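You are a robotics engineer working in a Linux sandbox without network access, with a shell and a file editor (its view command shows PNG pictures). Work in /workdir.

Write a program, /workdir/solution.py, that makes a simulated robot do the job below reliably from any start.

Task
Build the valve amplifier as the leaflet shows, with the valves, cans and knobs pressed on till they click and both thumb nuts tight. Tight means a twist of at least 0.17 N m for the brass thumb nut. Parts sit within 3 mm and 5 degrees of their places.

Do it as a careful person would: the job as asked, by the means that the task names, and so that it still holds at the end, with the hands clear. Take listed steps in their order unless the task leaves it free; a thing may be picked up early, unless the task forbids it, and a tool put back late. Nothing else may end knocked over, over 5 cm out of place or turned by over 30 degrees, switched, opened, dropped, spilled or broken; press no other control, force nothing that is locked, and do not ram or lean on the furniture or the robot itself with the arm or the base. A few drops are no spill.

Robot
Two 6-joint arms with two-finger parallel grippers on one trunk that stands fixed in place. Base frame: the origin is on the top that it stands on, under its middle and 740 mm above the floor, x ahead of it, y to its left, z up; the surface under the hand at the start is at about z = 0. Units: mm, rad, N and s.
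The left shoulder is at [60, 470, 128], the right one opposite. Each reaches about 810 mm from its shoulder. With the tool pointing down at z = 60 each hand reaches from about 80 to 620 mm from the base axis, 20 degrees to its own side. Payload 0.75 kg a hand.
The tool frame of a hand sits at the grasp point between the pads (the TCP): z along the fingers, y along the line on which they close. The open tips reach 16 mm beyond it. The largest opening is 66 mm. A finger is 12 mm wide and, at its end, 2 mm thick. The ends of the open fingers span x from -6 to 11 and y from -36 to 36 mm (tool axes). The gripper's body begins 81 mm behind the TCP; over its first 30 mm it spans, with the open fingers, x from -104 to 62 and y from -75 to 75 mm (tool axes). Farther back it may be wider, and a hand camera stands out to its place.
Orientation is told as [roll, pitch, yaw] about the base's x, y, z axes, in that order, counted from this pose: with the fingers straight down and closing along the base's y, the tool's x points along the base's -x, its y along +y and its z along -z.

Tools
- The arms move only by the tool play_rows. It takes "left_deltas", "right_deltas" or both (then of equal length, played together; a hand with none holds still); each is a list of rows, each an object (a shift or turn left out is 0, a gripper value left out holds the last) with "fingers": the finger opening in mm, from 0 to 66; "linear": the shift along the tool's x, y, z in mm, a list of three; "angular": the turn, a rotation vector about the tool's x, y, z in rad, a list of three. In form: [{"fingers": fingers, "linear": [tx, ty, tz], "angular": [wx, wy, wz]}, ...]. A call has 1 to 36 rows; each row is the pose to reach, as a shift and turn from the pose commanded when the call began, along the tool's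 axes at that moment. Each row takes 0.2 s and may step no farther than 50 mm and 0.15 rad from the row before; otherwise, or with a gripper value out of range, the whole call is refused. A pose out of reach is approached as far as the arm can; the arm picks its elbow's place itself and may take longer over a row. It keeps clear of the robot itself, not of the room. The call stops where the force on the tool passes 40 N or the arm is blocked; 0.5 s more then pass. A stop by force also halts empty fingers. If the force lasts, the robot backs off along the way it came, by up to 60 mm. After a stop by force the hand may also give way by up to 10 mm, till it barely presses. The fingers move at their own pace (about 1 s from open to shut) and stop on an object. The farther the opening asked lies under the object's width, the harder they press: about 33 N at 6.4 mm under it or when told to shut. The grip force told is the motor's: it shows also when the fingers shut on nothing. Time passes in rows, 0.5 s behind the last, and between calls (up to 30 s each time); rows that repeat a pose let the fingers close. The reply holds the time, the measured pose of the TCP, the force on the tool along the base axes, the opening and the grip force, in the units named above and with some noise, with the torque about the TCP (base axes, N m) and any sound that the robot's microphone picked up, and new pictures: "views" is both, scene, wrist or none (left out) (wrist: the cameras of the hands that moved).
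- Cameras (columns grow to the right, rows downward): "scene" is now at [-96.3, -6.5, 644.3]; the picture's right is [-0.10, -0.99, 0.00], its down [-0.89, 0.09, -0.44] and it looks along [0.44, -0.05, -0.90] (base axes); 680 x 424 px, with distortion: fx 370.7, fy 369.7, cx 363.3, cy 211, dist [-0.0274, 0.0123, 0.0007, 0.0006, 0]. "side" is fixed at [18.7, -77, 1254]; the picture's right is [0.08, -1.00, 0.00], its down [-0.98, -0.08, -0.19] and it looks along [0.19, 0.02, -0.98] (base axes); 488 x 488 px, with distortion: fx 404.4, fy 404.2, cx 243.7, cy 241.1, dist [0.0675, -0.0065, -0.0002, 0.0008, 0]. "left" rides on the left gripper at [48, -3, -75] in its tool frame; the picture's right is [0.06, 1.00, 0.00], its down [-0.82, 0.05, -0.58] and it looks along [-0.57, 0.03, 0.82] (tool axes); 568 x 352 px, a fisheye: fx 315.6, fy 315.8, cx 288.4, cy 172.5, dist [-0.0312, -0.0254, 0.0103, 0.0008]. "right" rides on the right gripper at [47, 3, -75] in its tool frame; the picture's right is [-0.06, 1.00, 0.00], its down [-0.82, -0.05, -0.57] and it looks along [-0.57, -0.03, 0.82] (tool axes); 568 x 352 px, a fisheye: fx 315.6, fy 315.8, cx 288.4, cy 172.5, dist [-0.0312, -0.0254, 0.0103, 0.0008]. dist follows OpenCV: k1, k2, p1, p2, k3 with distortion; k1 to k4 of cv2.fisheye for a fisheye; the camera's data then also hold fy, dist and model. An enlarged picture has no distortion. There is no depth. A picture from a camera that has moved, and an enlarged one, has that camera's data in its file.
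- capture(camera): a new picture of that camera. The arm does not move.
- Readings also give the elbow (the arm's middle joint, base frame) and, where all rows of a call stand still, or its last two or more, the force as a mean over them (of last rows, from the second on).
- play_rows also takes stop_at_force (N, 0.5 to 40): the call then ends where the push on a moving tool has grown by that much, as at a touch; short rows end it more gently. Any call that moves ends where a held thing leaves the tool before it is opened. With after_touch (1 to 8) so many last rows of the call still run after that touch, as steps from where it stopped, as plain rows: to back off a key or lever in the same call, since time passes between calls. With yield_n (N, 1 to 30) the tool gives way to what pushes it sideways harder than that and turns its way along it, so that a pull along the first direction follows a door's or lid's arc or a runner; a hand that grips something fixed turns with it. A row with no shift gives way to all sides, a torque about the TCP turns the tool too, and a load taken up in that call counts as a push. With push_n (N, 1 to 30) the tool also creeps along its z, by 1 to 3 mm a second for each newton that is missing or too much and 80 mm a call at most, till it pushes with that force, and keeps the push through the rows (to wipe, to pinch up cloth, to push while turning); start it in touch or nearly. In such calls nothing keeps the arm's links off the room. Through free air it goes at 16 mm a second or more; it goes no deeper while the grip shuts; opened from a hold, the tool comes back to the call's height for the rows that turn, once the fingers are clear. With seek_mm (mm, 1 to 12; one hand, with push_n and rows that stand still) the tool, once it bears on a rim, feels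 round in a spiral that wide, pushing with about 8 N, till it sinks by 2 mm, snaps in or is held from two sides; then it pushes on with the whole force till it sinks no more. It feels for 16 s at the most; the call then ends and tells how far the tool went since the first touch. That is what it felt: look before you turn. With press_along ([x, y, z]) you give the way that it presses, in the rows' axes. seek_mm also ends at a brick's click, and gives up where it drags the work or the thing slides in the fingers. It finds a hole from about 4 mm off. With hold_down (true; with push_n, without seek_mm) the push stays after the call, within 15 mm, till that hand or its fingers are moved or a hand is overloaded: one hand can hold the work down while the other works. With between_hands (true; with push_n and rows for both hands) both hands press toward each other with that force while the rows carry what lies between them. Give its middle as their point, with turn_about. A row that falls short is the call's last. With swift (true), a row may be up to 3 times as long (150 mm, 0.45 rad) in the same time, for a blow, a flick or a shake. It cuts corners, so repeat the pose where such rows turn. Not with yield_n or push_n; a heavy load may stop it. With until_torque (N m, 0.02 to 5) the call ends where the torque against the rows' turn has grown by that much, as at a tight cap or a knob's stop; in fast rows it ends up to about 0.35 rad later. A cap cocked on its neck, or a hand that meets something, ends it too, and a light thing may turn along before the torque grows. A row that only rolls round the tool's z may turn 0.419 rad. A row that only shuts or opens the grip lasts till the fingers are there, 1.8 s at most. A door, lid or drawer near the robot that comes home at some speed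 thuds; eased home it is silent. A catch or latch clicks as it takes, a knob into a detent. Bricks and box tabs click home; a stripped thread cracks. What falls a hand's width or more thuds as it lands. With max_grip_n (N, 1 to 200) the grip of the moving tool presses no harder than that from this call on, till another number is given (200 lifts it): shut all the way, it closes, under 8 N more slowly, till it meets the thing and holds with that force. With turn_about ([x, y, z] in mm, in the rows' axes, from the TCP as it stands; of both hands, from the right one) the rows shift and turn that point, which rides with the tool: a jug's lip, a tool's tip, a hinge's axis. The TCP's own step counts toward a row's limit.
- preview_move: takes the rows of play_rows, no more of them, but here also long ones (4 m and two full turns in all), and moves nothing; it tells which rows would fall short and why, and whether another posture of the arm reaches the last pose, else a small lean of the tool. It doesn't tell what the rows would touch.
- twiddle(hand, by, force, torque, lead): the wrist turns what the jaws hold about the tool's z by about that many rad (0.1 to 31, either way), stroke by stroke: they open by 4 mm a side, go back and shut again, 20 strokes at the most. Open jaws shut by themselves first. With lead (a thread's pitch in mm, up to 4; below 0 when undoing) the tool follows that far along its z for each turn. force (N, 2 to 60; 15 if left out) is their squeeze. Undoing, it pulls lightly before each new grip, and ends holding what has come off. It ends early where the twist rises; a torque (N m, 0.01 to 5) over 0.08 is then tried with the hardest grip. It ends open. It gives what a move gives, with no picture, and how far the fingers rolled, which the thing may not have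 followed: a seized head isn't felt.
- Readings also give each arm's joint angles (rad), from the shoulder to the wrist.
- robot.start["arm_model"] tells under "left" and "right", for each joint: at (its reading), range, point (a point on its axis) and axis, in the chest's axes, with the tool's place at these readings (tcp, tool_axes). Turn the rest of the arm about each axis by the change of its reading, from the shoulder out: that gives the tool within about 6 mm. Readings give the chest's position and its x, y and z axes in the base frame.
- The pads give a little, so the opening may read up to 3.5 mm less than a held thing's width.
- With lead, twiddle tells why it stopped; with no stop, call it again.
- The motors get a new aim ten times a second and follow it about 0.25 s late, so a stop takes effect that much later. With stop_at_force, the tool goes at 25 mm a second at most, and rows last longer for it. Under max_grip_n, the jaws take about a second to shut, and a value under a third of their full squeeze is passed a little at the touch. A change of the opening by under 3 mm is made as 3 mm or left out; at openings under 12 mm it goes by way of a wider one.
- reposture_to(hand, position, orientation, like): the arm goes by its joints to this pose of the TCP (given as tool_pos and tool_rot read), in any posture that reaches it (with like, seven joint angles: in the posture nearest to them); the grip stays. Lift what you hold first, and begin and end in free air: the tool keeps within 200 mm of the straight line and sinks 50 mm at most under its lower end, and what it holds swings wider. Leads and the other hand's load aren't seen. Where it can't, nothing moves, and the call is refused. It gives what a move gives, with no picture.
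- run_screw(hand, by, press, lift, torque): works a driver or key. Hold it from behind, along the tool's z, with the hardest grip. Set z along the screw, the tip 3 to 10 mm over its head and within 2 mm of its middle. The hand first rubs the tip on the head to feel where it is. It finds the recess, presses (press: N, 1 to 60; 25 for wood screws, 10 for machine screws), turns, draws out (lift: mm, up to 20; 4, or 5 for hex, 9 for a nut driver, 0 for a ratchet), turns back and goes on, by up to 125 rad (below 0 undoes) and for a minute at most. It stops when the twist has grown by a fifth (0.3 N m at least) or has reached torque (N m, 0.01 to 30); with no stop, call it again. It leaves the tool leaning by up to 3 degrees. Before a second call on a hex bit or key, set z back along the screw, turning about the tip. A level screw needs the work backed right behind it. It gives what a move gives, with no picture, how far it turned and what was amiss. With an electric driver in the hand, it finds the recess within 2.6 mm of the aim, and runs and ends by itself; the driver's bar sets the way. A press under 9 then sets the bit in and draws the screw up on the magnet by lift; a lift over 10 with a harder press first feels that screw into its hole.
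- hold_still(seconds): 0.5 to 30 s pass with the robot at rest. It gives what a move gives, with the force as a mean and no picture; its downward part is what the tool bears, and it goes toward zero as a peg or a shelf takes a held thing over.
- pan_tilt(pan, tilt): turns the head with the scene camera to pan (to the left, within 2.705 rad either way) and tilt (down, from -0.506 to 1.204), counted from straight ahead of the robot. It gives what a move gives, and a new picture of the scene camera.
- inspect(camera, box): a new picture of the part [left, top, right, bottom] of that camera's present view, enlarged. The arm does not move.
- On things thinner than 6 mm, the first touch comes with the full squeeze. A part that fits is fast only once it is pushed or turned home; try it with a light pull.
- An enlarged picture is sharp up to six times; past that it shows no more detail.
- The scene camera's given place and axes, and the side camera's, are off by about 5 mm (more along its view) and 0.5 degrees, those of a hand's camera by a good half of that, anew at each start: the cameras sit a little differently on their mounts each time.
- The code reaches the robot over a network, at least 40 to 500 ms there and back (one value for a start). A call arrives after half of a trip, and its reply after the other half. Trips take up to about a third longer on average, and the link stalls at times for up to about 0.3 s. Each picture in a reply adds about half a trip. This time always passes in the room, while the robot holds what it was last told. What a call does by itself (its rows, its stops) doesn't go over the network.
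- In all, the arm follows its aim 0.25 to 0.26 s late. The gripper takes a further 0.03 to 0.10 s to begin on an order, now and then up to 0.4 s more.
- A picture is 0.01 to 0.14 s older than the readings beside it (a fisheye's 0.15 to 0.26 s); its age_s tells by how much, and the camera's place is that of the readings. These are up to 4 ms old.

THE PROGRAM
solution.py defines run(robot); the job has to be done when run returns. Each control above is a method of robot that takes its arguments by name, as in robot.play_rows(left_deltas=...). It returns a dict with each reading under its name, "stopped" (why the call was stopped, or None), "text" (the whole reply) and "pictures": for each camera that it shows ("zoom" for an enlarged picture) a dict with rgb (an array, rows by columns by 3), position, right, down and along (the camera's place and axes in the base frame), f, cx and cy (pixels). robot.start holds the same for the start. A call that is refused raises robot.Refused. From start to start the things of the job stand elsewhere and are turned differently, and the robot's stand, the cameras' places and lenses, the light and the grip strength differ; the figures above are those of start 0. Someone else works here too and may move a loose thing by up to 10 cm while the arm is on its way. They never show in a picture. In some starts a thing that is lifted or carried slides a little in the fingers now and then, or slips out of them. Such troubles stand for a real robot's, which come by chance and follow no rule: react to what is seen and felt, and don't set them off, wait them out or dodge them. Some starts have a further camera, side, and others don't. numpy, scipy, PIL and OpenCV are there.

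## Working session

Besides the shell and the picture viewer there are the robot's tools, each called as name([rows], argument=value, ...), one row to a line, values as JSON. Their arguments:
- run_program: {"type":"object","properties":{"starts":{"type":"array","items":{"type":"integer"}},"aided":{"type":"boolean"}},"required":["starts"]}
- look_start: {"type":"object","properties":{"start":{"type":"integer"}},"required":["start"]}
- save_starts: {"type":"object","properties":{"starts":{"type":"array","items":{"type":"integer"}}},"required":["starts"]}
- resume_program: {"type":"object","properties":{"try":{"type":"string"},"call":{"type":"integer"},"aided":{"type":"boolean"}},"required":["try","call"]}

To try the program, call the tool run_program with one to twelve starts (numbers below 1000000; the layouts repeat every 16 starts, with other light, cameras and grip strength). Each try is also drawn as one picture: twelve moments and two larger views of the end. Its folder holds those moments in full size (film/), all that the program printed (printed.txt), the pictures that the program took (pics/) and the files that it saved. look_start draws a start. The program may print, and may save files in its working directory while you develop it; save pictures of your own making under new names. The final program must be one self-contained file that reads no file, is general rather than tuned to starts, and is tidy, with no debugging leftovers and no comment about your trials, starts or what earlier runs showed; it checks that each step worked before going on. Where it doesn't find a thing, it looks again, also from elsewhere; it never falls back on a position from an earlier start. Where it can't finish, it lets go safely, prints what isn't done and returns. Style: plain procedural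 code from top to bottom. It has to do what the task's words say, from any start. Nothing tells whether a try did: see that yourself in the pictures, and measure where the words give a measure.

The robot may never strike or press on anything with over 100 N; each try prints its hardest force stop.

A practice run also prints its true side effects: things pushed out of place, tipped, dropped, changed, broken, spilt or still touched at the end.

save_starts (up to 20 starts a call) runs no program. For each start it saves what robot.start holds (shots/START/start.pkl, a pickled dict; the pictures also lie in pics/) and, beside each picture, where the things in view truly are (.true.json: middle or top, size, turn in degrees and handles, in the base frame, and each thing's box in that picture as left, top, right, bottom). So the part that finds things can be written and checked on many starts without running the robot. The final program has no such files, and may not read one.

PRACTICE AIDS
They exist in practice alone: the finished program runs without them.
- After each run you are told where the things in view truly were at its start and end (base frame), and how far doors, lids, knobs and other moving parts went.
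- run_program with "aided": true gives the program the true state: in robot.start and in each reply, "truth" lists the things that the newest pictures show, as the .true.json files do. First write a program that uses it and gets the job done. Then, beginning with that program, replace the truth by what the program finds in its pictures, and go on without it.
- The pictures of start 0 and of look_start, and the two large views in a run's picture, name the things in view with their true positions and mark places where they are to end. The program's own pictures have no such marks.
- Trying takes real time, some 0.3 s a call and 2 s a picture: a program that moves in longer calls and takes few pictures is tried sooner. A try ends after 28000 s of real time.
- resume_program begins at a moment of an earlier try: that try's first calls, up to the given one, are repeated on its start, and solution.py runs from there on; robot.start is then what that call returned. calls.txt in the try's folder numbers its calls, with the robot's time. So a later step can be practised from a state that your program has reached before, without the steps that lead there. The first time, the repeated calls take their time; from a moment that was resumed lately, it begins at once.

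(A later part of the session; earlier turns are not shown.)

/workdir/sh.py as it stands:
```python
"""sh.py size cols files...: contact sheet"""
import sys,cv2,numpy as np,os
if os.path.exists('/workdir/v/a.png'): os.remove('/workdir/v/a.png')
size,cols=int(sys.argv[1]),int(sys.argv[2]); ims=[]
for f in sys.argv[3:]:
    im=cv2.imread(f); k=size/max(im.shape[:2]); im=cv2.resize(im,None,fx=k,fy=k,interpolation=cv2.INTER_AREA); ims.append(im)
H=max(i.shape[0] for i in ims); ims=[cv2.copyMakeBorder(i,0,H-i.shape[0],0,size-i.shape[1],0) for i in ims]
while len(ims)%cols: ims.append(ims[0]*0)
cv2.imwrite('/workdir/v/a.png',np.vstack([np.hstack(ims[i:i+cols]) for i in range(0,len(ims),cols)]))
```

```bash
cd /workdir && cat lg.sh; ./lg.sh 036 68 816 875 'settle|travel' 260 | head -40; echo; ./lg.sh 036 69 394 600 'settle|travel' 260 | head -70
```

```text
#!/bin/bash
# lg.sh RUN START from to [filter]
awk -v a=$3 -v b=$4 '{ if (match($0,/^\[[0-9]+ /)) n=substr($0,2,RLENGTH-2)+0; if (n>=a && n<=b) print }' runs/$1_start$2/log.txt | grep -v "${5:-settle\|snapshot}" | cut -c1-${6:-200} | sed 's/  */ /g'
[816 1579s] examined knob 0.61 60.73 2 [ 247.53 -110.41 57.93] [-0.15 -0.27 -1.23] [ 0.02 -0. 1. ]
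[816 1579s] seat knob [0.08 0.53 1.43] [-0.02 0. 1. ] 0.00
[816 1579s] ===== 6 knob
[816 1579s] snapshot s6 816
[816 1579s] travel right [ 473.49 -346. 122.34] cost 5.67 touch 0 3 [40.69 54. ]
[819 1586s] travel right [ 432.2 -289.83 103.22] cost 0.00 touch 0 3 [54. 43.45]
[822 1590s] examined knob 0.54 29.51 2 [ 475.3 -335.9 10.62] [-0.1 0.17 -0.12] [-0.01 -0. -1. ]
[824 1590s] grip right to move it 0.67 lean 2.51 0.62 room 9.89 9.89 28.30 cost 54.27 reach 0.65 442.66
[824 1590s] travel right [ 467.65 -306.27 69.05] cost 2.70 touch 0 3 [43.45 10.15]
[826 1599s] settle right [-1.3 -0.92 -2.32] [ 2.98 -2.03 -2.77 -8.21 1.25 1.43]
[827 1601s] settle right [0.23 1.6 1.05] [-2.97 -1.03 5.49 -0.07 -4.31 -4.04]
[828 1603s] settle right [ 0.21 -1.3 -0.11] [ 1.85 -0.47 -0.91 2.21 -1.21 1.01]
[829 1605s] settle right [ 1.01 -0.61 -0.24] [ 1.91 -0.54 -0.34 2.66 3.37 2. ]
[830 1605s] last look 0.49 [-0.19 0.19 0.24]
[833 1610s] reached [ 2.04 -0.68 0.42] True
[834 1611s] closed right 26.80 [4.75 0.02 3.25]
[839 1613s] set down right [ 450. -310. 13.7] [-0. -1. 0.] [-0. -0.98 -0.19] -0.95 [ 0. -0.68 -0.74] 16
[839 1613s] travel right [ 454.79 -304.81 80.52] cost 1.40 touch 0 3 [ 4.05 16.75]
[841 1628s] settle right [-0.48 0.21 -0.18] [ 0.45 2.2 -2.33 -3.94 2.74 2.88]
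[843 1628s] held right [0.42 0.52] [-0.95 0.05 1.54 -0. 0.03 -0. ] [0.47, 0.45, 0.42, 0.47, 0.47]
[846 1636s] travel right [ 459.27 -314.97 125.27] cost 2.70 touch 0 3 [-3.03 51.24]
[849 1641s] travel right [ 513.32 -302.41 105.85] cost 0.00 touch 0 3 [51.24 39.36]
[852 1648s] examined knob 0.48 23.00 2 [ 454.41 -305.32 15.62] [4.41 4.68 1.92] [ 0.04 1. -0.04]
[854 1648s] grip right to move it 14.29 lean 0.94 0.67 room 7.03 7.03 30.00 cost 30.50 reach 0.50 495.00
[854 1648s] travel right [ 460.94 -274.1 71.5 ] cost 3.45 touch 0 3 [39.36 12.46]
[856 1659s] settle right [ 0.27 -1.08 -1.44] [ 2.87 -3.4 0.49 -1.3 -0.27 2.46]
[857 1661s] settle right [-0.31 0.41 -1.06] [-1.44 -2.02 -0.67 0.51 1.11 -4.75]
[858 1663s] settle right [-0.02 0.42 0.73] [-1.18 1.85 -0.49 0.97 0.59 -1.1 ]
[859 1665s] settle right [ 1.67 -0.26 1.34] [ 2.25 -2.84 9.46 1.95 -5.99 5.73]
[860 1665s] last look 0.51 [-0.43 0.04 -0.64]
[863 1670s] reached [-1.84 -0.08 4.02] True
[864 1672s] reached [-1.79 0.32 4.44] True
[865 1673s] reached [-1.84 1. 5.54] True
[866 1674s] closed right 26.30 [ 9.2 -1.35 8.78]
[871 1676s] PRINT Trouble: there is no free place to put the knob down
[871 1676s] TROUBLE there is no free place to put the knob down 
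[871 1676s] snapshot t6 871
[875 1676s] PRINT Trouble: there is no free place to put the knob down
[875 1676s] TROUBLE there is no free place to put the knob down 
[875 1676s] snapshot t7 875

[394 894s] examined valve guard 0.71 356.12 1 [ 201.16 -101.76 99.44] [-0.5 0.16 -0.06] [0. 0. 1.]
[394 894s] seat valve guard [-0.15 -0.51 -0.06] [-0. 0. 1.] -0.01
[394 894s] seat valve guard [-0.15 -0.51 -0.06] [-0. 0. 1.] -0.01
[394 894s] ===== 3 thumb nut
[394 894s] snapshot s3 394
[394 894s] travel right [ 335.27 -182.78 117.99] cost 0.00 touch 0 3 [54. 44.33]
[397 902s] travel right [ 345.71 -245.77 98.87] cost 0.24 touch 0 3 [44.33 29.24]
[400 908s] examined thumb nut 0.52 50.18 2 [ 345.47 -182.62 8.05] [-0.61 -0.06 1.05] [-0. 0.01 1. ]
[402 908s] grip right to fit it 19.00 lean 0.00 0.01 room 10.67 10.67 24.90 cost 0.00 reach 0.67 405.74
[402 908s] travel right [ 351.18 -183.16 77.22] cost 1.81 touch 0 3 [29.24 18.88]
[404 916s] settle right [-0.76 0.22 0.12] [-3.9 5.06 -7.18 4.91 8.62 -1.66]
[405 918s] settle right [-1.18 -0.43 -0.22] [-0.29 2.8 -5.05 -2.35 1.95 -1.91]
[406 920s] settle right [-0.06 0.39 -0.09] [-1.12 -1.53 1.97 0.76 -1.66 -0.22]
[407 920s] last look 0.54 [-0.06 0.08 -0.12]
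[410 927s] reached [ 0.28 1.23 -1.22] True
[411 928s] closed right 23.60 [-0.51 -2.58 18.05]
[412 930s] travel right [ 292.63 -104.62 127.57] cost 0.00 touch 0 3 [ 4.71 31.83]
[415 937s] CHAOS thumb nut right [292.62650409045216, -104.61939169003612, 127.56560454868034]
[415 937s] PRINT Trouble: the thumb nut slipped out of the right hand
[415 937s] TROUBLE the thumb nut slipped out of the right hand 
[415 937s] snapshot t3 415
[417 941s] travel right [ 233.26 -474.43 303.28] cost 0.00 touch 0 3 [54. 54.]
[419 949s] chassis [ 0.46 -0.53 0.46] 21 0
[428 949s] survey [('output tr', [627, -391, 25], 0.69), ('output tr', [517, -440, 25], 0.63), ('rectifier', [484, 144, 50], 0.47), ('capacitor', [116, 169, 15], 0.63), ('capacitor', [426, 325, 15], 0.58), ('power val', [218, 127, 15], 0.53), ('power val', [55
[428 949s] travel right [ 490.27 -299.81 117.99] cost 0.00 touch 0 3 [54. 39.33]
[431 975s] travel right [ 455.34 -237.18 87.98] cost 0.00 touch 0 3 [39.33 16.67]
[434 979s] examined thumb nut 0.58 59.66 2 [ 482.64 -307.26 8.34] [-1.11 1.13 1.34] [ 0. -0. 1.]
[434 979s] travel right [336.53 -82.08 117.99] cost 3.45 touch 0 3 [16.67 46.7 ]
[437 985s] travel right [ 388.92 -132.81 93.32] cost 0.00 touch 0 3 [46.7 16.07]
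[440 989s] examined thumb nut 0.45 45.98 2 [334.74 -92.24 8.12] [ 3.23 -0.54 1.12] [ 0. -0.01 -1. ]
[440 989s] travel right [ 489.16 -298.68 119.34] cost 3.45 touch 0 3 [16.07 41.01]
[443 996s] travel right [ 454.22 -236.05 89.32] cost 0.00 touch 0 3 [41.01 18.01]
[446 1001s] examined thumb nut 0.60 61.88 2 [ 482.61 -307.48 8.3 ] [-0.03 -0.22 -0.04] [ 0.01 -0.01 1. ]
[448 1001s] grip right to fit it 19.00 lean 0.00 0.01 room 13.08 13.08 30.00 cost 0.00 reach 0.69 452.24
[448 1001s] travel right [ 487.58 -311.93 78.59] cost 3.45 touch 0 3 [18.01 20.32]
[450 1009s] settle right [ 0.98 -0.72 -0.06] [ 3.49 -1.08 1.51 -2.96 1.22 3.6 ]
[451 1011s] settle right [0.89 0.46 0.54] [ 1.24 -2.66 6.22 -3.61 -4.02 3.29]
[452 1013s] settle right [ 1.51 -0.72 -0.52] [ 2.49 -3.49 3.78 0.41 0.91 1.26]
[453 1015s] settle right [-0.38 -0.45 -1.52] [ 0.28 -1.48 -3.09 0.8 2.77 2. ]
[454 1015s] last look 0.55 [-0.03 0.14 0.16]
[457 1022s] reached [ 1.42 0.95 -0.63] True
[458 1024s] closed right 23.20 [-2.01 -1.62 18.2 ]
[459 1026s] turn 2.19 -1.90 0.42 [1.29 0.65 0.95 0.06 1.53 0.62]
[459 1026s] travel right [200.24 41.05 152.21] cost 4.20 touch 0 3 [ 5.1 22.01]
[462 1031s] held right [0.54 0.11] [-0.2 1.56 0.16 0. 0. 0. ] [0.32, 0.32, 0.32, 0.32, 0.31]
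[463 1035s] settle right [-0.65 -3.19 -1.29] [ 0.23 8.75 -19.66 0.42 3.41 -1.1 ]
[464 1037s] settle right [-0.29 -0.95 0.11] [-0.85 5.02 -8.43 2.09 3.52 -4.21]
[465 1039s] settle right [-0.1 -0.46 -0.91] [ -0.43 6.06 -13.66 1.23 11.28 7.56]
[466 1042s] settle right [ 0.16 2.99 -1.12] [ -0.74 -15.91 24.31 -1.32 -9.6 -3.96]
[467 1043s] lowered [-0.15 0.64 14.1 ] stopped in row 2 ( [-1.9, -6.9, -2.3]
[468 1046s] pushed [] [ 0.67 2.84 13.39] None [-0.2, -0.9, 6.0] 23.20 0
[469 1054s] pushed ['seek_mm'] [-1.27 0.55 4.95] stopped in row 8 ( [1.2, 3.3, 2.9] 23.20 0
[471 1059s] stroke 0 True 1.59 -0.01 [-4.29 0.27 23.22] 23.20
[475 1067s] settle right [ 5.15 -1.63 14.13] [ 7.79 24.8 3.28 7.05 -3.96 1.48]
[476 1069s] settle right [-2.1 -0.09 -4.03] [ -2.88 -10.29 4.7 -2.55 -7.76 2.84]
[477 1071s] settle right [ 0.17 0.41 -4.22] [-0.21 -2.9 -8.95 0.66 11.7 3.39]
[478 1074s] settle right [-2.32 0.7 -3.97] [-3.22 -6.1 -2.42 -3.76 3.07 0.01]
[480 1076s] stroke 1 False -2.45 -0.32 [-1.32 0.3 16.94] 22.00
[484 1082s] tighten 0.27 [0.2 0.25 0.25 0.32] 22.00
[487 1086s] travel right [193.23 35.85 219.98] cost 0.00 touch 0 3 [36.55 29.5 ]
[490 1091s] travel right [263.95 19.19 199.65] cost 0.00 touch 0 3 [29.5 54. ]
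[493 1095s] examined thumb nut 0.51 48.13 2 [201.21 40.77 114.38] [-1.58 -0.31 5.38] [-0.01 0. 1. ]
[493 1095s] seat thumb nut [ 0.34 -1.54 5.38] [-0. -0.01 1. ] 1.00
[493 1095s] seat thumb nut [ 0.34 -1.54 5.38] [-0. -0.01 1. ] 1.00
[493 1095s] PRINT Trouble: the thumb nut does not sit fast in its place
[493 1095s] TROUBLE the thumb nut does not sit fast in its place 
[493 1095s] snapshot t4 493
[495 1100s] travel right [ 233.26 -474.43 303.28] cost 0.00 touch 0 3 [54. 54.]
[497 1107s] chassis [ 0.05 -0.8 0.49] 22 7
[506 1107s] survey [('output tr', [627, -391, 25], 0.69), ('output tr', [517, -440, 25], 0.63), ('rectifier', [484, 144, 50], 0.47), ('capacitor', [116, 169, 15], 0.62), ('capacitor', [426, 325, 15], 0.57), ('power val', [555, 221, 16], 0.52), ('power val', [2
```

```bash
cd /workdir && sed -n '466,490p' runs/036_start69/acts.txt | cut -c1-330; echo; ./lg.sh 036 69 600 900 'travel|settle|survey|snap|PRINT' 200 | head -70
```

```text
466 play_rows {'right_deltas': 6} t=1041.5 p=[198.9, 43.7, 141.9] F=[-0.7, -3.2, -0.7] w=23.2 g=33.6 stop=None 
467 play_rows {'right_deltas': 3, 'stop_at_force': 10} t=1043.1 p=[198.4, 41.4, 137.1] F=[-1.9, -6.9, -2.3] w=23.2 g=33.2 stop=stopped in row 2 (right hand): the force on the tool changed by as much as  
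468 play_rows {'right_deltas': 8, 'push_n': 8, 'press_along': [0.0024840408419407214, -7.632915656968135e-05, 0.9999969118527096]} t=1045.7 p=[198.8, 43.4, 136.4] F=[-0.2, -0.9, 6.0] w=23.2 g=32.9 stop=None 
469 play_rows {'right_deltas': 8, 'push_n': 8, 'press_along': [0.016648884153596184, -0.010904348597385847, 0.9998019353042417], 'seek_mm': 3} t=1054.3 p=[197.2, 40.7, 128.0] F=[1.2, 3.3, 2.9] w=23.2 g=33.0 stop=stopped in row 8 (right hand): it sank and bears again, or is held from two the right tool went since the first touch:
470 play_rows {'right_deltas': 8, 'push_n': 1.5, 'press_along': [0.027598262967485344, -0.021720459693394024, 0.9993830884660223]} t=1056.8 p=[197.2, 40.7, 128.0] F=[1.2, 3.6, 1.5] w=23.2 g=33.3 stop=None 
471 play_rows {'right_deltas': 7, 'until_torque': 0.17} t=1059.3 p=[196.1, 42.6, 128.0] F=[1.6, 5.6, -2.9] w=23.2 g=32.8 stop=None 
472 play_rows {'right_deltas': 1, 'fingers': 36.4} t=1060.6 p=[196.5, 41.6, 127.9] F=[-0.9, 1.1, 0.5] w=36.2 g=0.1 stop=None 
473 reposture_to {'hand': 'right'} t=1061.9 p=[196.1, 41.1, 127.9] F=[-1.0, -4.5, -1.5] w=36.2 g=0.1 stop=None 
474 play_rows {'right_deltas': 11} t=1065.0 p=[195.8, 40.6, 126.6] F=[-0.4, -0.5, 0.9] w=36.2 g=0.0 stop=None 
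475 play_rows {'right_deltas': 6} t=1067.1 p=[205.6, 40.5, 139.7] F=[1.0, -5.3, 12.1] w=35.6 g=0.1 stop=None 
476 play_rows {'right_deltas': 6} t=1069.2 p=[198.2, 42.2, 121.6] F=[0.9, -5.5, 8.1] w=36.2 g=0.1 stop=None 
477 play_rows {'right_deltas': 6} t=1071.3 p=[200.5, 42.7, 121.4] F=[2.5, 4.1, 13.0] w=36.2 g=0.0 stop=None 
478 play_rows {'right_deltas': 6} t=1073.5 p=[198.0, 43.0, 121.7] F=[0.2, 2.6, 3.0] w=36.2 g=0.3 stop=None 
479 play_rows {'right_deltas': 1, 'fingers': 0.0} t=1074.9 p=[198.9, 42.7, 121.6] F=[0.8, -4.4, 3.1] w=22.2 g=33.0 stop=None 
480 play_rows {'right_deltas': 29, 'until_torque': 0.17} t=1076.5 p=[199.0, 42.6, 121.6] F=[0.3, 3.2, 2.2] w=22.0 g=33.4 stop=stopped in row 3 (right hand): the torque grew by the amount asked; the com 
481 play_rows {'right_deltas': 2} t=1077.8 p=[199.0, 42.6, 121.6] F=[2.3, 4.2, 6.0] w=22.0 g=32.8 stop=None 
482 play_rows {'right_deltas': 2} t=1079.2 p=[199.1, 42.6, 121.6] F=[1.5, 3.1, 5.4] w=22.0 g=33.7 stop=None 
483 play_rows {'right_deltas': 2} t=1080.6 p=[199.1, 42.6, 121.6] F=[-1.8, -7.8, -6.7] w=22.0 g=32.8 stop=None 
484 play_rows {'right_deltas': 2} t=1082.0 p=[199.1, 42.6, 121.6] F=[2.5, 4.1, 6.9] w=22.0 g=33.2 stop=None 
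485 play_rows {'right_deltas': 1, 'fingers': 34.0} t=1083.4 p=[200.3, 41.4, 121.7] F=[1.0, 0.9, 1.6] w=34.0 g=0.4 stop=None 
486 play_rows {'right_deltas': 5} t=1085.3 p=[200.2, 40.7, 170.9] F=[-2.1, -7.4, -3.4] w=34.0 g=0.0 stop=None 
487 reposture_to {'hand': 'right'} t=1086.5 p=[200.0, 40.6, 170.4] F=[0.5, -1.2, 1.7] w=34.0 g=0.1 stop=None 
488 play_rows {'right_deltas': 8, 'fingers': 66.0} t=1089.5 p=[191.9, 36.2, 216.7] F=[0.1, 6.9, 2.1] w=66.0 g=0.2 stop=None 
489 play_rows {'right_deltas': 1, 'fingers': 66.0} t=1090.7 p=[191.8, 36.1, 216.7] F=[1.9, 5.6, 2.0] w=66.0 g=0.1 stop=None 
490 inspect {'camera': 'right', 'box': [189, 21, 385, 216]}

[601 1315s] travel right [ 233.26 -474.43 303.28] cost 0.00 touch 0 3 [39.62 54. ]
[602 1320s] ===== 4 thumb nut
[602 1320s] snapshot s4 602
[602 1320s] travel right [208.74 33.26 225.33] cost 0.00 touch 0 3 [54. 54.]
[605 1326s] travel right [271.56 4.42 192.58] cost 0.00 touch 0 3 [54. 54.]
[608 1330s] examined thumb nut 0.65 69.86 2 [201.12 41.02 114.12] [ 0.17 0.13 -0.23] [-0.03 0.02 1. ]
[608 1330s] PRINT Trouble: the thumb nut is not where it was thought to be
[608 1330s] TROUBLE the thumb nut is not where it was thought to be 
[608 1330s] snapshot t9 608
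[610 1339s] travel right [ 233.26 -474.43 303.28] cost 0.00 touch 0 3 [54. 54.]
[612 1343s] chassis [ 0.05 -0.79 0.49] 22 7
[621 1343s] survey [('output tr', [627, -391, 25], 0.69), ('output tr', [517, -440, 25], 0.63), ('rectifier', [484, 144, 50], 0.46), ('capacitor', [116, 169, 15], 0.63), ('capacitor', [426, 325, 15], 
[621 1343s] travel right [338.2 -83.43 118.01] cost 0.00 touch 0 3 [54. 47.51]
[624 1367s] travel right [ 388.14 -137.69 91.29] cost 0.00 touch 0 3 [47.51 13.27]
[627 1372s] examined thumb nut 0.47 50.33 2 [334.53 -92.21 7.76] [ 3.07 -0.54 0.76] [ 0. -0.01 -1. ]
[627 1372s] travel right [338.33 -82.08 118.75] cost 2.27 touch 0 3 [13.27 49.11]
[630 1378s] travel right [ 391.22 -138.23 92.05] cost 2.78 touch 0 3 [49.11 14.03]
[633 1383s] examined thumb nut 0.44 44.48 2 [334.58 -92.15 7.65] [ 0.06 0.06 -0.11] [ 0. -0.01 -1. ]
[635 1383s] grip right to move it -4.83 lean 2.51 0.63 room 10.28 10.28 17.04 cost 61.83 reach 0.32 540.42
[635 1383s] travel right [374.77 -97.75 69.05] cost 2.70 touch 0 3 [14.03 10.15]
[637 1391s] settle right [ 0.16 -0.65 1.03] [ 0.16 -0.21 3.82 2.29 -6.18 -4.79]
[638 1394s] settle right [ 0.24 0.13 -0.79] [-0.17 -1.67 0.84 0.91 1.23 -4.08]
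[639 1396s] settle right [-0.16 -1.23 -2.56] [ 0.94 -0.12 -8.67 2.7 5.65 3.23]
[640 1398s] settle right [-0.07 1.59 2.26] [-1.68 -2.15 11.41 -3.37 -7.39 -6.25]
[641 1398s] last look 0.54 [-0.02 -0.03 0.01]
[644 1404s] reached [-0.51 -1.57 3.83] True
[645 1406s] reached [ 0.07 -1.21 3.75] True
[646 1407s] reached [-0.31 0.56 0.78] True
[647 1408s] closed right 23.60 [ 4.27 -0.6 8.66]
[652 1410s] set down right [ 430. -250. 12.14] [ 0.71 -0.71 0. ] [ 0.7 -0.7 -0.17] -0.06 [ 0.49 -0.49 -0.72] 16
[652 1410s] travel right [ 428.98 -243.59 82.04] cost 4.20 touch 0 3 [ 3.85 16.59]
[654 1426s] settle right [2.31 2.37 7.98] [ 1.9 15.64 8.62 -2.79 1.06 -10.51]
[655 1428s] settle right [0.93 0.92 0.68] [ 0.22 -0.45 3.53 0.91 0.98 1.8 ]
[656 1430s] settle right [-0.74 0.07 0.65] [-0.48 4. -2.4 -2.74 1.36 -0.7 ]
[657 1432s] settle right [-0.02 -0.6 -0.53] [ 1.05 -0.65 -0.91 -0.43 0.13 2.85]
[659 1432s] held right [0.5 0. ] [ 0.73 0.29 -1.88 0. -0. -0. ] [0.25, 0.25, 0.25, 0.25, 0.25]
[662 1440s] travel right [ 424.53 -259.28 123.14] cost 2.70 touch 0 3 [-4.25 54. ]
[665 1446s] travel right [ 386.76 -304.6 99.24] cost 0.00 touch 0 3 [54. 22.13]
[668 1452s] examined thumb nut 0.31 9.37 2 [ 430. -248.44 12.92] [-0. 1.56 0.77] [ 0.7 -0.71 -0.01]
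[670 1452s] grip right to move it 17.79 lean 0.94 0.63 room 9.96 9.96 30.00 cost 31.68 reach 0.55 476.92
[670 1452s] travel right [ 460.61 -279.39 68.22] cost 2.35 touch 0 3 [22.13 8.91]
[672 1462s] settle right [-0.78 -0.57 -0.59] [-1.13 0.44 -1.71 5.02 -0.52 2.53]
[673 1465s] settle right [ 0.41 -1.54 -1.08] [ 1.63 -0.32 -1.32 5.1 2.8 4.94]
[674 1467s] settle right [-0.09 0.86 -0.13] [-2.44 -2.11 3.38 1.13 -2.28 -5.97]
[675 1469s] settle right [-0.53 0.26 -0.63] [-0.56 0.93 -4.04 -0.93 3.53 4.29]
[676 1469s] last look 0.30 [-0.12 -0.04 0.34]
[679 1475s] reached [-0.41 0.27 -1.03] True
[680 1477s] closed right 23.40 [10.82 0.1 16.21]
[685 1479s] set down right [395. -95. 7.] [0. 0. 1.] [0. 0.17 0.98] 54.63 [ 0. 0.69 -0.72] 16
[685 1479s] travel right [ 399.93 -100.16 79.1 ] cost 3.45 touch 0 3 [ 4.62 16. ]
[687 1492s] settle right [-1.88 1.06 -0.93] [ -1.72 -2.39 -2.38 -10.16 -3.35 -0.68]
[688 1494s] settle right [1.03 2. 1.17] [-2.85 -2.86 10.04 7.49 -1.45 -3.72]
[689 1496s] settle right [1.53 0.31 0.49] [ 1.04 -2.68 7.31 6.68 -2.73 -5.92]
[690 1499s] settle right [ 2.31 -0.17 -0.11] [ 3.42 -4.9 7.99 4.05 -3.78 -1.37]
[692 1499s] held right [0.26 0.47] [ 0.81 0.42 0.53 -0. 0.11 -0. ] [0.37, 0.36, 0.36, 0.36, 0.38]
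[695 1507s] travel right [384.94 -99.26 117.98] cost 2.70 touch 0 3 [-4.62 54. ]
[698 1513s] travel right [ 417.55 -155.25 98.09] cost 0.00 touch 0 3 [54. 30.7]
[701 1519s] examined thumb nut 0.49 44.33 2 [395.45 -97.64 8.46] [ 0.45 -2.64 1.46] [-0. 0.01 1. ]
[703 1519s] grip right to fit it 19.00 lean 0.00 0.01 room 48.35 15.00 23.26 cost 0.00 reach 0.54 501.09
[703 1519s] travel right [401.46 -99.18 79.99] cost 2.70 touch 0 3 [30.7 21.37]
[705 1526s] settle right [-1.68 -2.1 0.18] [ 3.48 10.4 -17.42 -8.23 8.07 11.12]
[706 1528s] settle right [0.25 1.97 0.13] [-1.42 -6.51 11.79 -2.13 -6.46 -5.01]
[707 1530s] settle right [-0.62 -0.95 -1.81] [-1. -0.44 -5.55 3.43 2.42 2.43]
[708 1532s] settle right [0.66 0.57 1.16] [ 0.2 -3.19 9.54 0.11 -8.17 -5.03]
[709 1532s] last look 0.57 [-0.06 0.13 -0.11]
[712 1538s] reached [0.09 0.68 0.09] True
[713 1540s] closed right 23.20 [-0.2 -1.69 16.94]
[714 1542s] travel right [ 369.72 -123.54 126.71] cost 2.70 touch 0 3 [ 6.27 44.32]
[717 1549s] CHAOS thumb nut right [369.71998947826194, -123.53981281595868, 126.70946395727735]
[717 1549s] PRINT Trouble: the thumb nut slipped out of the right hand
```

```bash
cd /workdir && ./lg.sh 036 69 1012 1660 'travel|settle|survey|snap|PRINT|search|reached' 200 | head -90
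```

```text
[1012 2211s] examined knob 0.59 58.12 2 [137.11 -51.83 58.04] [-0.95 -0.42 1.54] [0.01 0.01 1. ]
[1012 2211s] seat knob [ 0.5 -1.01 1.54] [-0.01 0.01 1. ] 1.00
[1012 2211s] seat knob [ 0.5 -1.01 1.54] [-0.01 0.01 1. ] 1.00
[1012 2211s] ===== 6 knob
[1012 2211s] snapshot s6 1012
[1012 2211s] travel right [ 321.33 -294.98 122.32] cost 4.95 touch 0 3 [29.57 54. ]
[1015 2220s] travel right [ 375.13 -319.43 98.88] cost 0.00 touch 0 3 [54. 22.25]
[1018 2226s] examined knob 0.43 19.62 2 [ 313.45 -287.27 10.13] [ 0.09 0.37 -0. ] [ 0.01 -0.01 -1. ]
[1020 2226s] grip right to move it 0.67 lean 2.51 0.61 room 4.73 3.00 13.12 cost 54.19 reach 0.64 397.81
[1020 2226s] travel right [ 350.9 -300.13 64.99] cost 0.00 touch 0 3 [22.25 6.12]
[1022 2236s] settle right [ 1.19 -1.03 0.13] [1.7 0.99 1.4 4.31 1.71 7.99]
[1023 2238s] settle right [-0.64 0.34 0.48] [-1.67 6.38 -5.96 -0.13 6.47 -0.93]
[1024 2240s] settle right [ 1.35 -0.62 -0.28] [ 3.11 -4.64 5.54 0.2 -3.58 1.7 ]
[1025 2242s] settle right [-0.02 1.24 -0.6 ] [-3.95 -0.14 -0.38 0.38 4.69 -0.88]
[1026 2242s] last look 0.42 [-0.18 0.14 -0.16]
[1029 2249s] reached [ 0.9 0.59 -0.59] True
[1030 2250s] closed right 26.40 [ 6.43 -0.87 4.24]
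[1035 2252s] set down right [ 415. -250. 13.69] [0. 1. 0.] [ 0. 0.98 -0.19] 2.26 [-0. 0.68 -0.74] 16
[1035 2252s] travel right [ 418.37 -259.27 80.39] cost 3.45 touch 0 3 [ 1.13 14.08]
[1037 2273s] settle right [-0.69 -1.38 1.17] [ 2.78 5.39 -2.49 4.09 -2.78 -3.17]
[1038 2275s] settle right [-1.13 1. -1.1 ] [-3.54 -1.25 -2.09 -0.35 1.94 -0.83]
[1039 2278s] settle right [-0.32 -0.57 0.38] [ 1.87 0.97 -0.39 0.7 -3.26 -6.61]
[1041 2278s] held right [0.59 0.45] [ 1.13 1.3 0.14 -0. -0.01 -0. ] [0.52, 0.52, 0.52, 0.36, 0.52]
[1044 2286s] travel right [ 404.35 -247.93 125.88] cost 2.70 touch 0 3 [-1.3 54. ]
[1047 2292s] travel right [ 351.13 -250.56 106.56] cost 0.00 touch 0 3 [54. 45.75]
[1050 2300s] examined knob 0.52 26.58 2 [ 414.71 -258.47 15.14] [-0.29 -8.47 1.45] [ 0.01 -1. -0.06]
[1052 2300s] grip right to move it 15.53 lean 0.94 0.69 room 11.06 11.06 30.00 cost 33.48 reach 0.57 363.78
[1052 2300s] travel right [ 419.59 -296.6 64.99] cost 3.45 touch 0 3 [45.75 5.7 ]
[1054 2310s] settle right [0.73 0.67 0.96] [-2.3 1.67 2.31 1.4 1.69 -0.83]
[1055 2312s] settle right [-0.52 -0.3 -0.52] [ 0.84 1.72 -5.58 -4.62 4.58 3.38]
[1056 2312s] last look 0.36 [-0.01 -0.08 -0.14]
[1059 2319s] reached [ 0.28 0.9 -0.33] True
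[1060 2320s] closed right 25.20 [-9.37 0.12 12.9 ]
[1065 2322s] set down right [ 370. -330. 9.] [0. 0. 1.] [-0.23 -0.23 0.95] 54.26 [-0.4 -0.4 -0.82] 16
[1065 2322s] travel right [ 376.9 -330.82 76.13] cost 3.45 touch 0 3 [ 3.85 13.5 ]
[1067 2336s] settle right [-0.27 0.88 -0.29] [ 1.81 -3.33 3.92 -7.62 -3.88 1.54]
[1068 2338s] settle right [-1.42 0.36 -1.56] [-1.01 -0.66 -5.31 -3.51 3.86 -2.72]
[1069 2340s] settle right [ 0.48 -0.09 -0.33] [ 1.11 -2.64 2.66 -0.33 -1.47 -0.08]
[1071 2340s] held right [0.24 0.39] [-0.01 -0.33 2.47 0. -0.1 -0. ] [0.21, 0.26, 0.31, 0.32, 0.24]
[1074 2348s] travel right [ 378.27 -323.38 121.21] cost 0.00 touch 0 3 [ 0.39 54. ]
[1077 2352s] travel right [ 345.6 -266.03 98.53] cost 0.00 touch 0 3 [54. 22.82]
[1080 2357s] examined knob 0.46 22.56 2 [ 371.37 -330.06 10.27] [ 1.37 -0.06 1.27] [ 0. 0.01 -1. ]
[1082 2357s] grip right to move it 0.67 lean 2.51 0.62 room 10.09 10.09 30.00 cost 54.25 reach 0.40 461.49
[1082 2357s] travel right [ 403.05 -310.94 66.71] cost 3.45 touch 0 3 [22.82 7.84]
[1084 2366s] settle right [ 0.59 0.93 -1.92] [-2.19 -6.91 4.49 1.36 0.67 3.48]
[1085 2368s] settle right [ 0.63 -0.78 0.65] [ 3.68 1.38 0.8 -1.91 -0.36 2.48]
[1086 2370s] settle right [0.56 0.75 1.47] [-1.39 -0.06 5.69 0.79 -5.08 -3.58]
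[1087 2372s] settle right [-0.51 -0.49 -1.22] [-0.47 -2.07 -2.41 1.76 0.91 0.65]
[1088 2372s] last look 0.36 [ 0.07 -0.03 -0. ]
[1091 2378s] reached [ 1.21 -1.79 2.77] True
[1092 2380s] reached [ 1.44 -1.74 2.82] True
[1093 2381s] reached [0.93 0.15 1.52] True
[1094 2382s] closed right 26.40 [ 6.12 -0.13 3.4 ]
[1099 2384s] set down right [ 380. -185. 13.64] [0. 1. 0.] [ 0. 0.98 -0.19] 2.73 [ 0. 0.68 -0.73] 16
[1099 2384s] travel right [ 384.5 -192.63 80.08] cost 4.20 touch 0 3 [ 4.2 14.77]
[1101 2403s] settle right [0.64 5.44 6.21] [-11.98 9.24 7.53 -5.71 5.08 -3.7 ]
[1102 2405s] settle right [-0.3 0.78 1.49] [-0.17 1.29 2.12 -1.57 -5.48 -1.8 ]
[1103 2407s] settle right [ 0.42 -0.92 0.32] [ 3.83 -1.04 2.86 3.75 -6.85 -3.15]
[1104 2409s] settle right [0.92 0.1 0.62] [ 1.19 -1.05 3.72 1.15 -2.41 -0.2 ]
[1106 2409s] held right [0.57 0.45] [ 0.64 0.31 -1.52 0. 0.04 0. ] [0.51, 0.51, 0.5, 0.51, 0.51]
[1109 2418s] travel right [ 369.35 -182.93 125.82] cost 2.70 touch 0 3 [-3.24 54. ]
[1112 2424s] travel right [ 316.13 -185.56 106.5 ] cost 0.00 touch 0 3 [54. 36.1]
[1115 2433s] examined knob 0.63 35.61 2 [ 379.04 -193.75 15.19] [-0.96 -8.75 1.56] [-0. -1. -0.08]
[1117 2433s] grip right to move it 11.72 lean 1.10 0.55 room 21.54 21.54 30.00 cost 32.64 reach 0.40 359.97
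[1117 2433s] travel right [ 384.01 -221.82 69.97] cost 3.45 touch 0 3 [36.1 10.17]
[1119 2442s] settle right [-0.19 -0.63 0.54] [ 1.93 1.96 -0.99 -0.34 -2.35 5.82]
[1120 2444s] settle right [-0.28 -0.04 -0.64] [-0.13 -1.7 0.19 0.56 -1.01 -0.31]
[1121 2444s] last look 0.66 [ 0.16 0.08 -0.06]
[1124 2451s] reached [ 0.66 -1.47 1.49] True
[1125 2452s] closed right 26.40 [6.91 0.63 7.89]
[1130 2454s] set down right [380. -90. 13.7] [-0. -1. 0.] [-0. -0.98 0.19] 2.94 [-0. 0.28 -0.96] 8
[1130 2454s] travel right [385.32 -91.41 78.1 ] cost 2.70 touch 0 3 [ 5.14 17.07]
[1132 2465s] settle right [-1.28 -1.41 -1.69] [ 0.47 3.3 -11.68 -2.4 7.64 3.87]
[1133 2467s] settle right [-0.52 -0.1 -0.77] [-1.61 -1.19 -0.07 3.22 -1.14 -3.14]
[1134 2469s] settle right [1.24 0.53 0.11] [ 1.34 -3.84 6.67 -0.33 -3.32 0.85]
[1135 2471s] settle right [-0.06 0.61 -0.79] [-0.81 -2.4 1.03 -0.72 1.28 0.03]
[1137 2471s] held right [0.65 0.39] [ 1.18 -0.58 -0.85 0. 0.06 -0. ] [0.47, 0.35, 0.4, 0.39, 0.45]
[1141 2482s] travel right [ 378.73 -101.14 125.85] cost 0.00 touch 0 3 [ 9.01 54. ]
[1144 2485s] travel right [316.13 -90.56 106.57] cost 0.00 touch 0 3 [54. 35.92]
[1147 2492s] examined knob 0.66 37.85 2 [378.94 -94.18 15.16] [-1.06 -4.18 1.46] [ 0.02 -1. -0.09]
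[1149 2492s] grip right to move it 11.72 lean 1.10 0.56 room 16.32 9.21 29.96 cost 32.70 reach 0.36 415.85
[1149 2492s] travel right [ 384.66 -122.06 71.42] cost 3.45 touch 0 3 [35.92 11.73]
[1151 2502s] settle right [0.17 0.52 0.71] [ 0.51 0.2 1.05 -4.29 -1. 0.74]
[1152 2504s] settle right [-0.4 -1.33 1.12] [ 3.15 3.58 -1.39 -0.05 -6.66 5.04]
[1153 2506s] settle right [0.11 0.01 0.45] [-0.78 1.55 -0.39 2.46 1.74 -2.08]
[1154 2506s] last look 0.65 [-0.03 0.12 0.24]
[1157 2512s] reached [ 0.13 -1.56 1.54] True
[1158 2514s] closed right 26.40 [6.62 0.52 8.59]
[1163 2516s] set down right [ 385. -295. 13.7] [ 0.71 -0.71 0. ] [ 0.7 -0.7 -0.1] 6.18 [-0.38 0.38 -0.84] 8
[1163 2516s] travel right [ 390.02 -299.63 74.13] cost 3.45 touch 0 3 [ 4.51 13.23]
```

```bash
cd /workdir && python3 sh.py 300 4 runs/036_start69/seen/1018_examine?.jpg runs/036_start69/seen/1050_examine?.jpg runs/036_start69/seen/1080_examine?.jpg runs/036_start69/seen/1115_examine?.jpg runs/036_start68/seen/0822_examine?.jpg runs/036_start68/seen/0852_examine?.jpg
```

```text
(no output)
```

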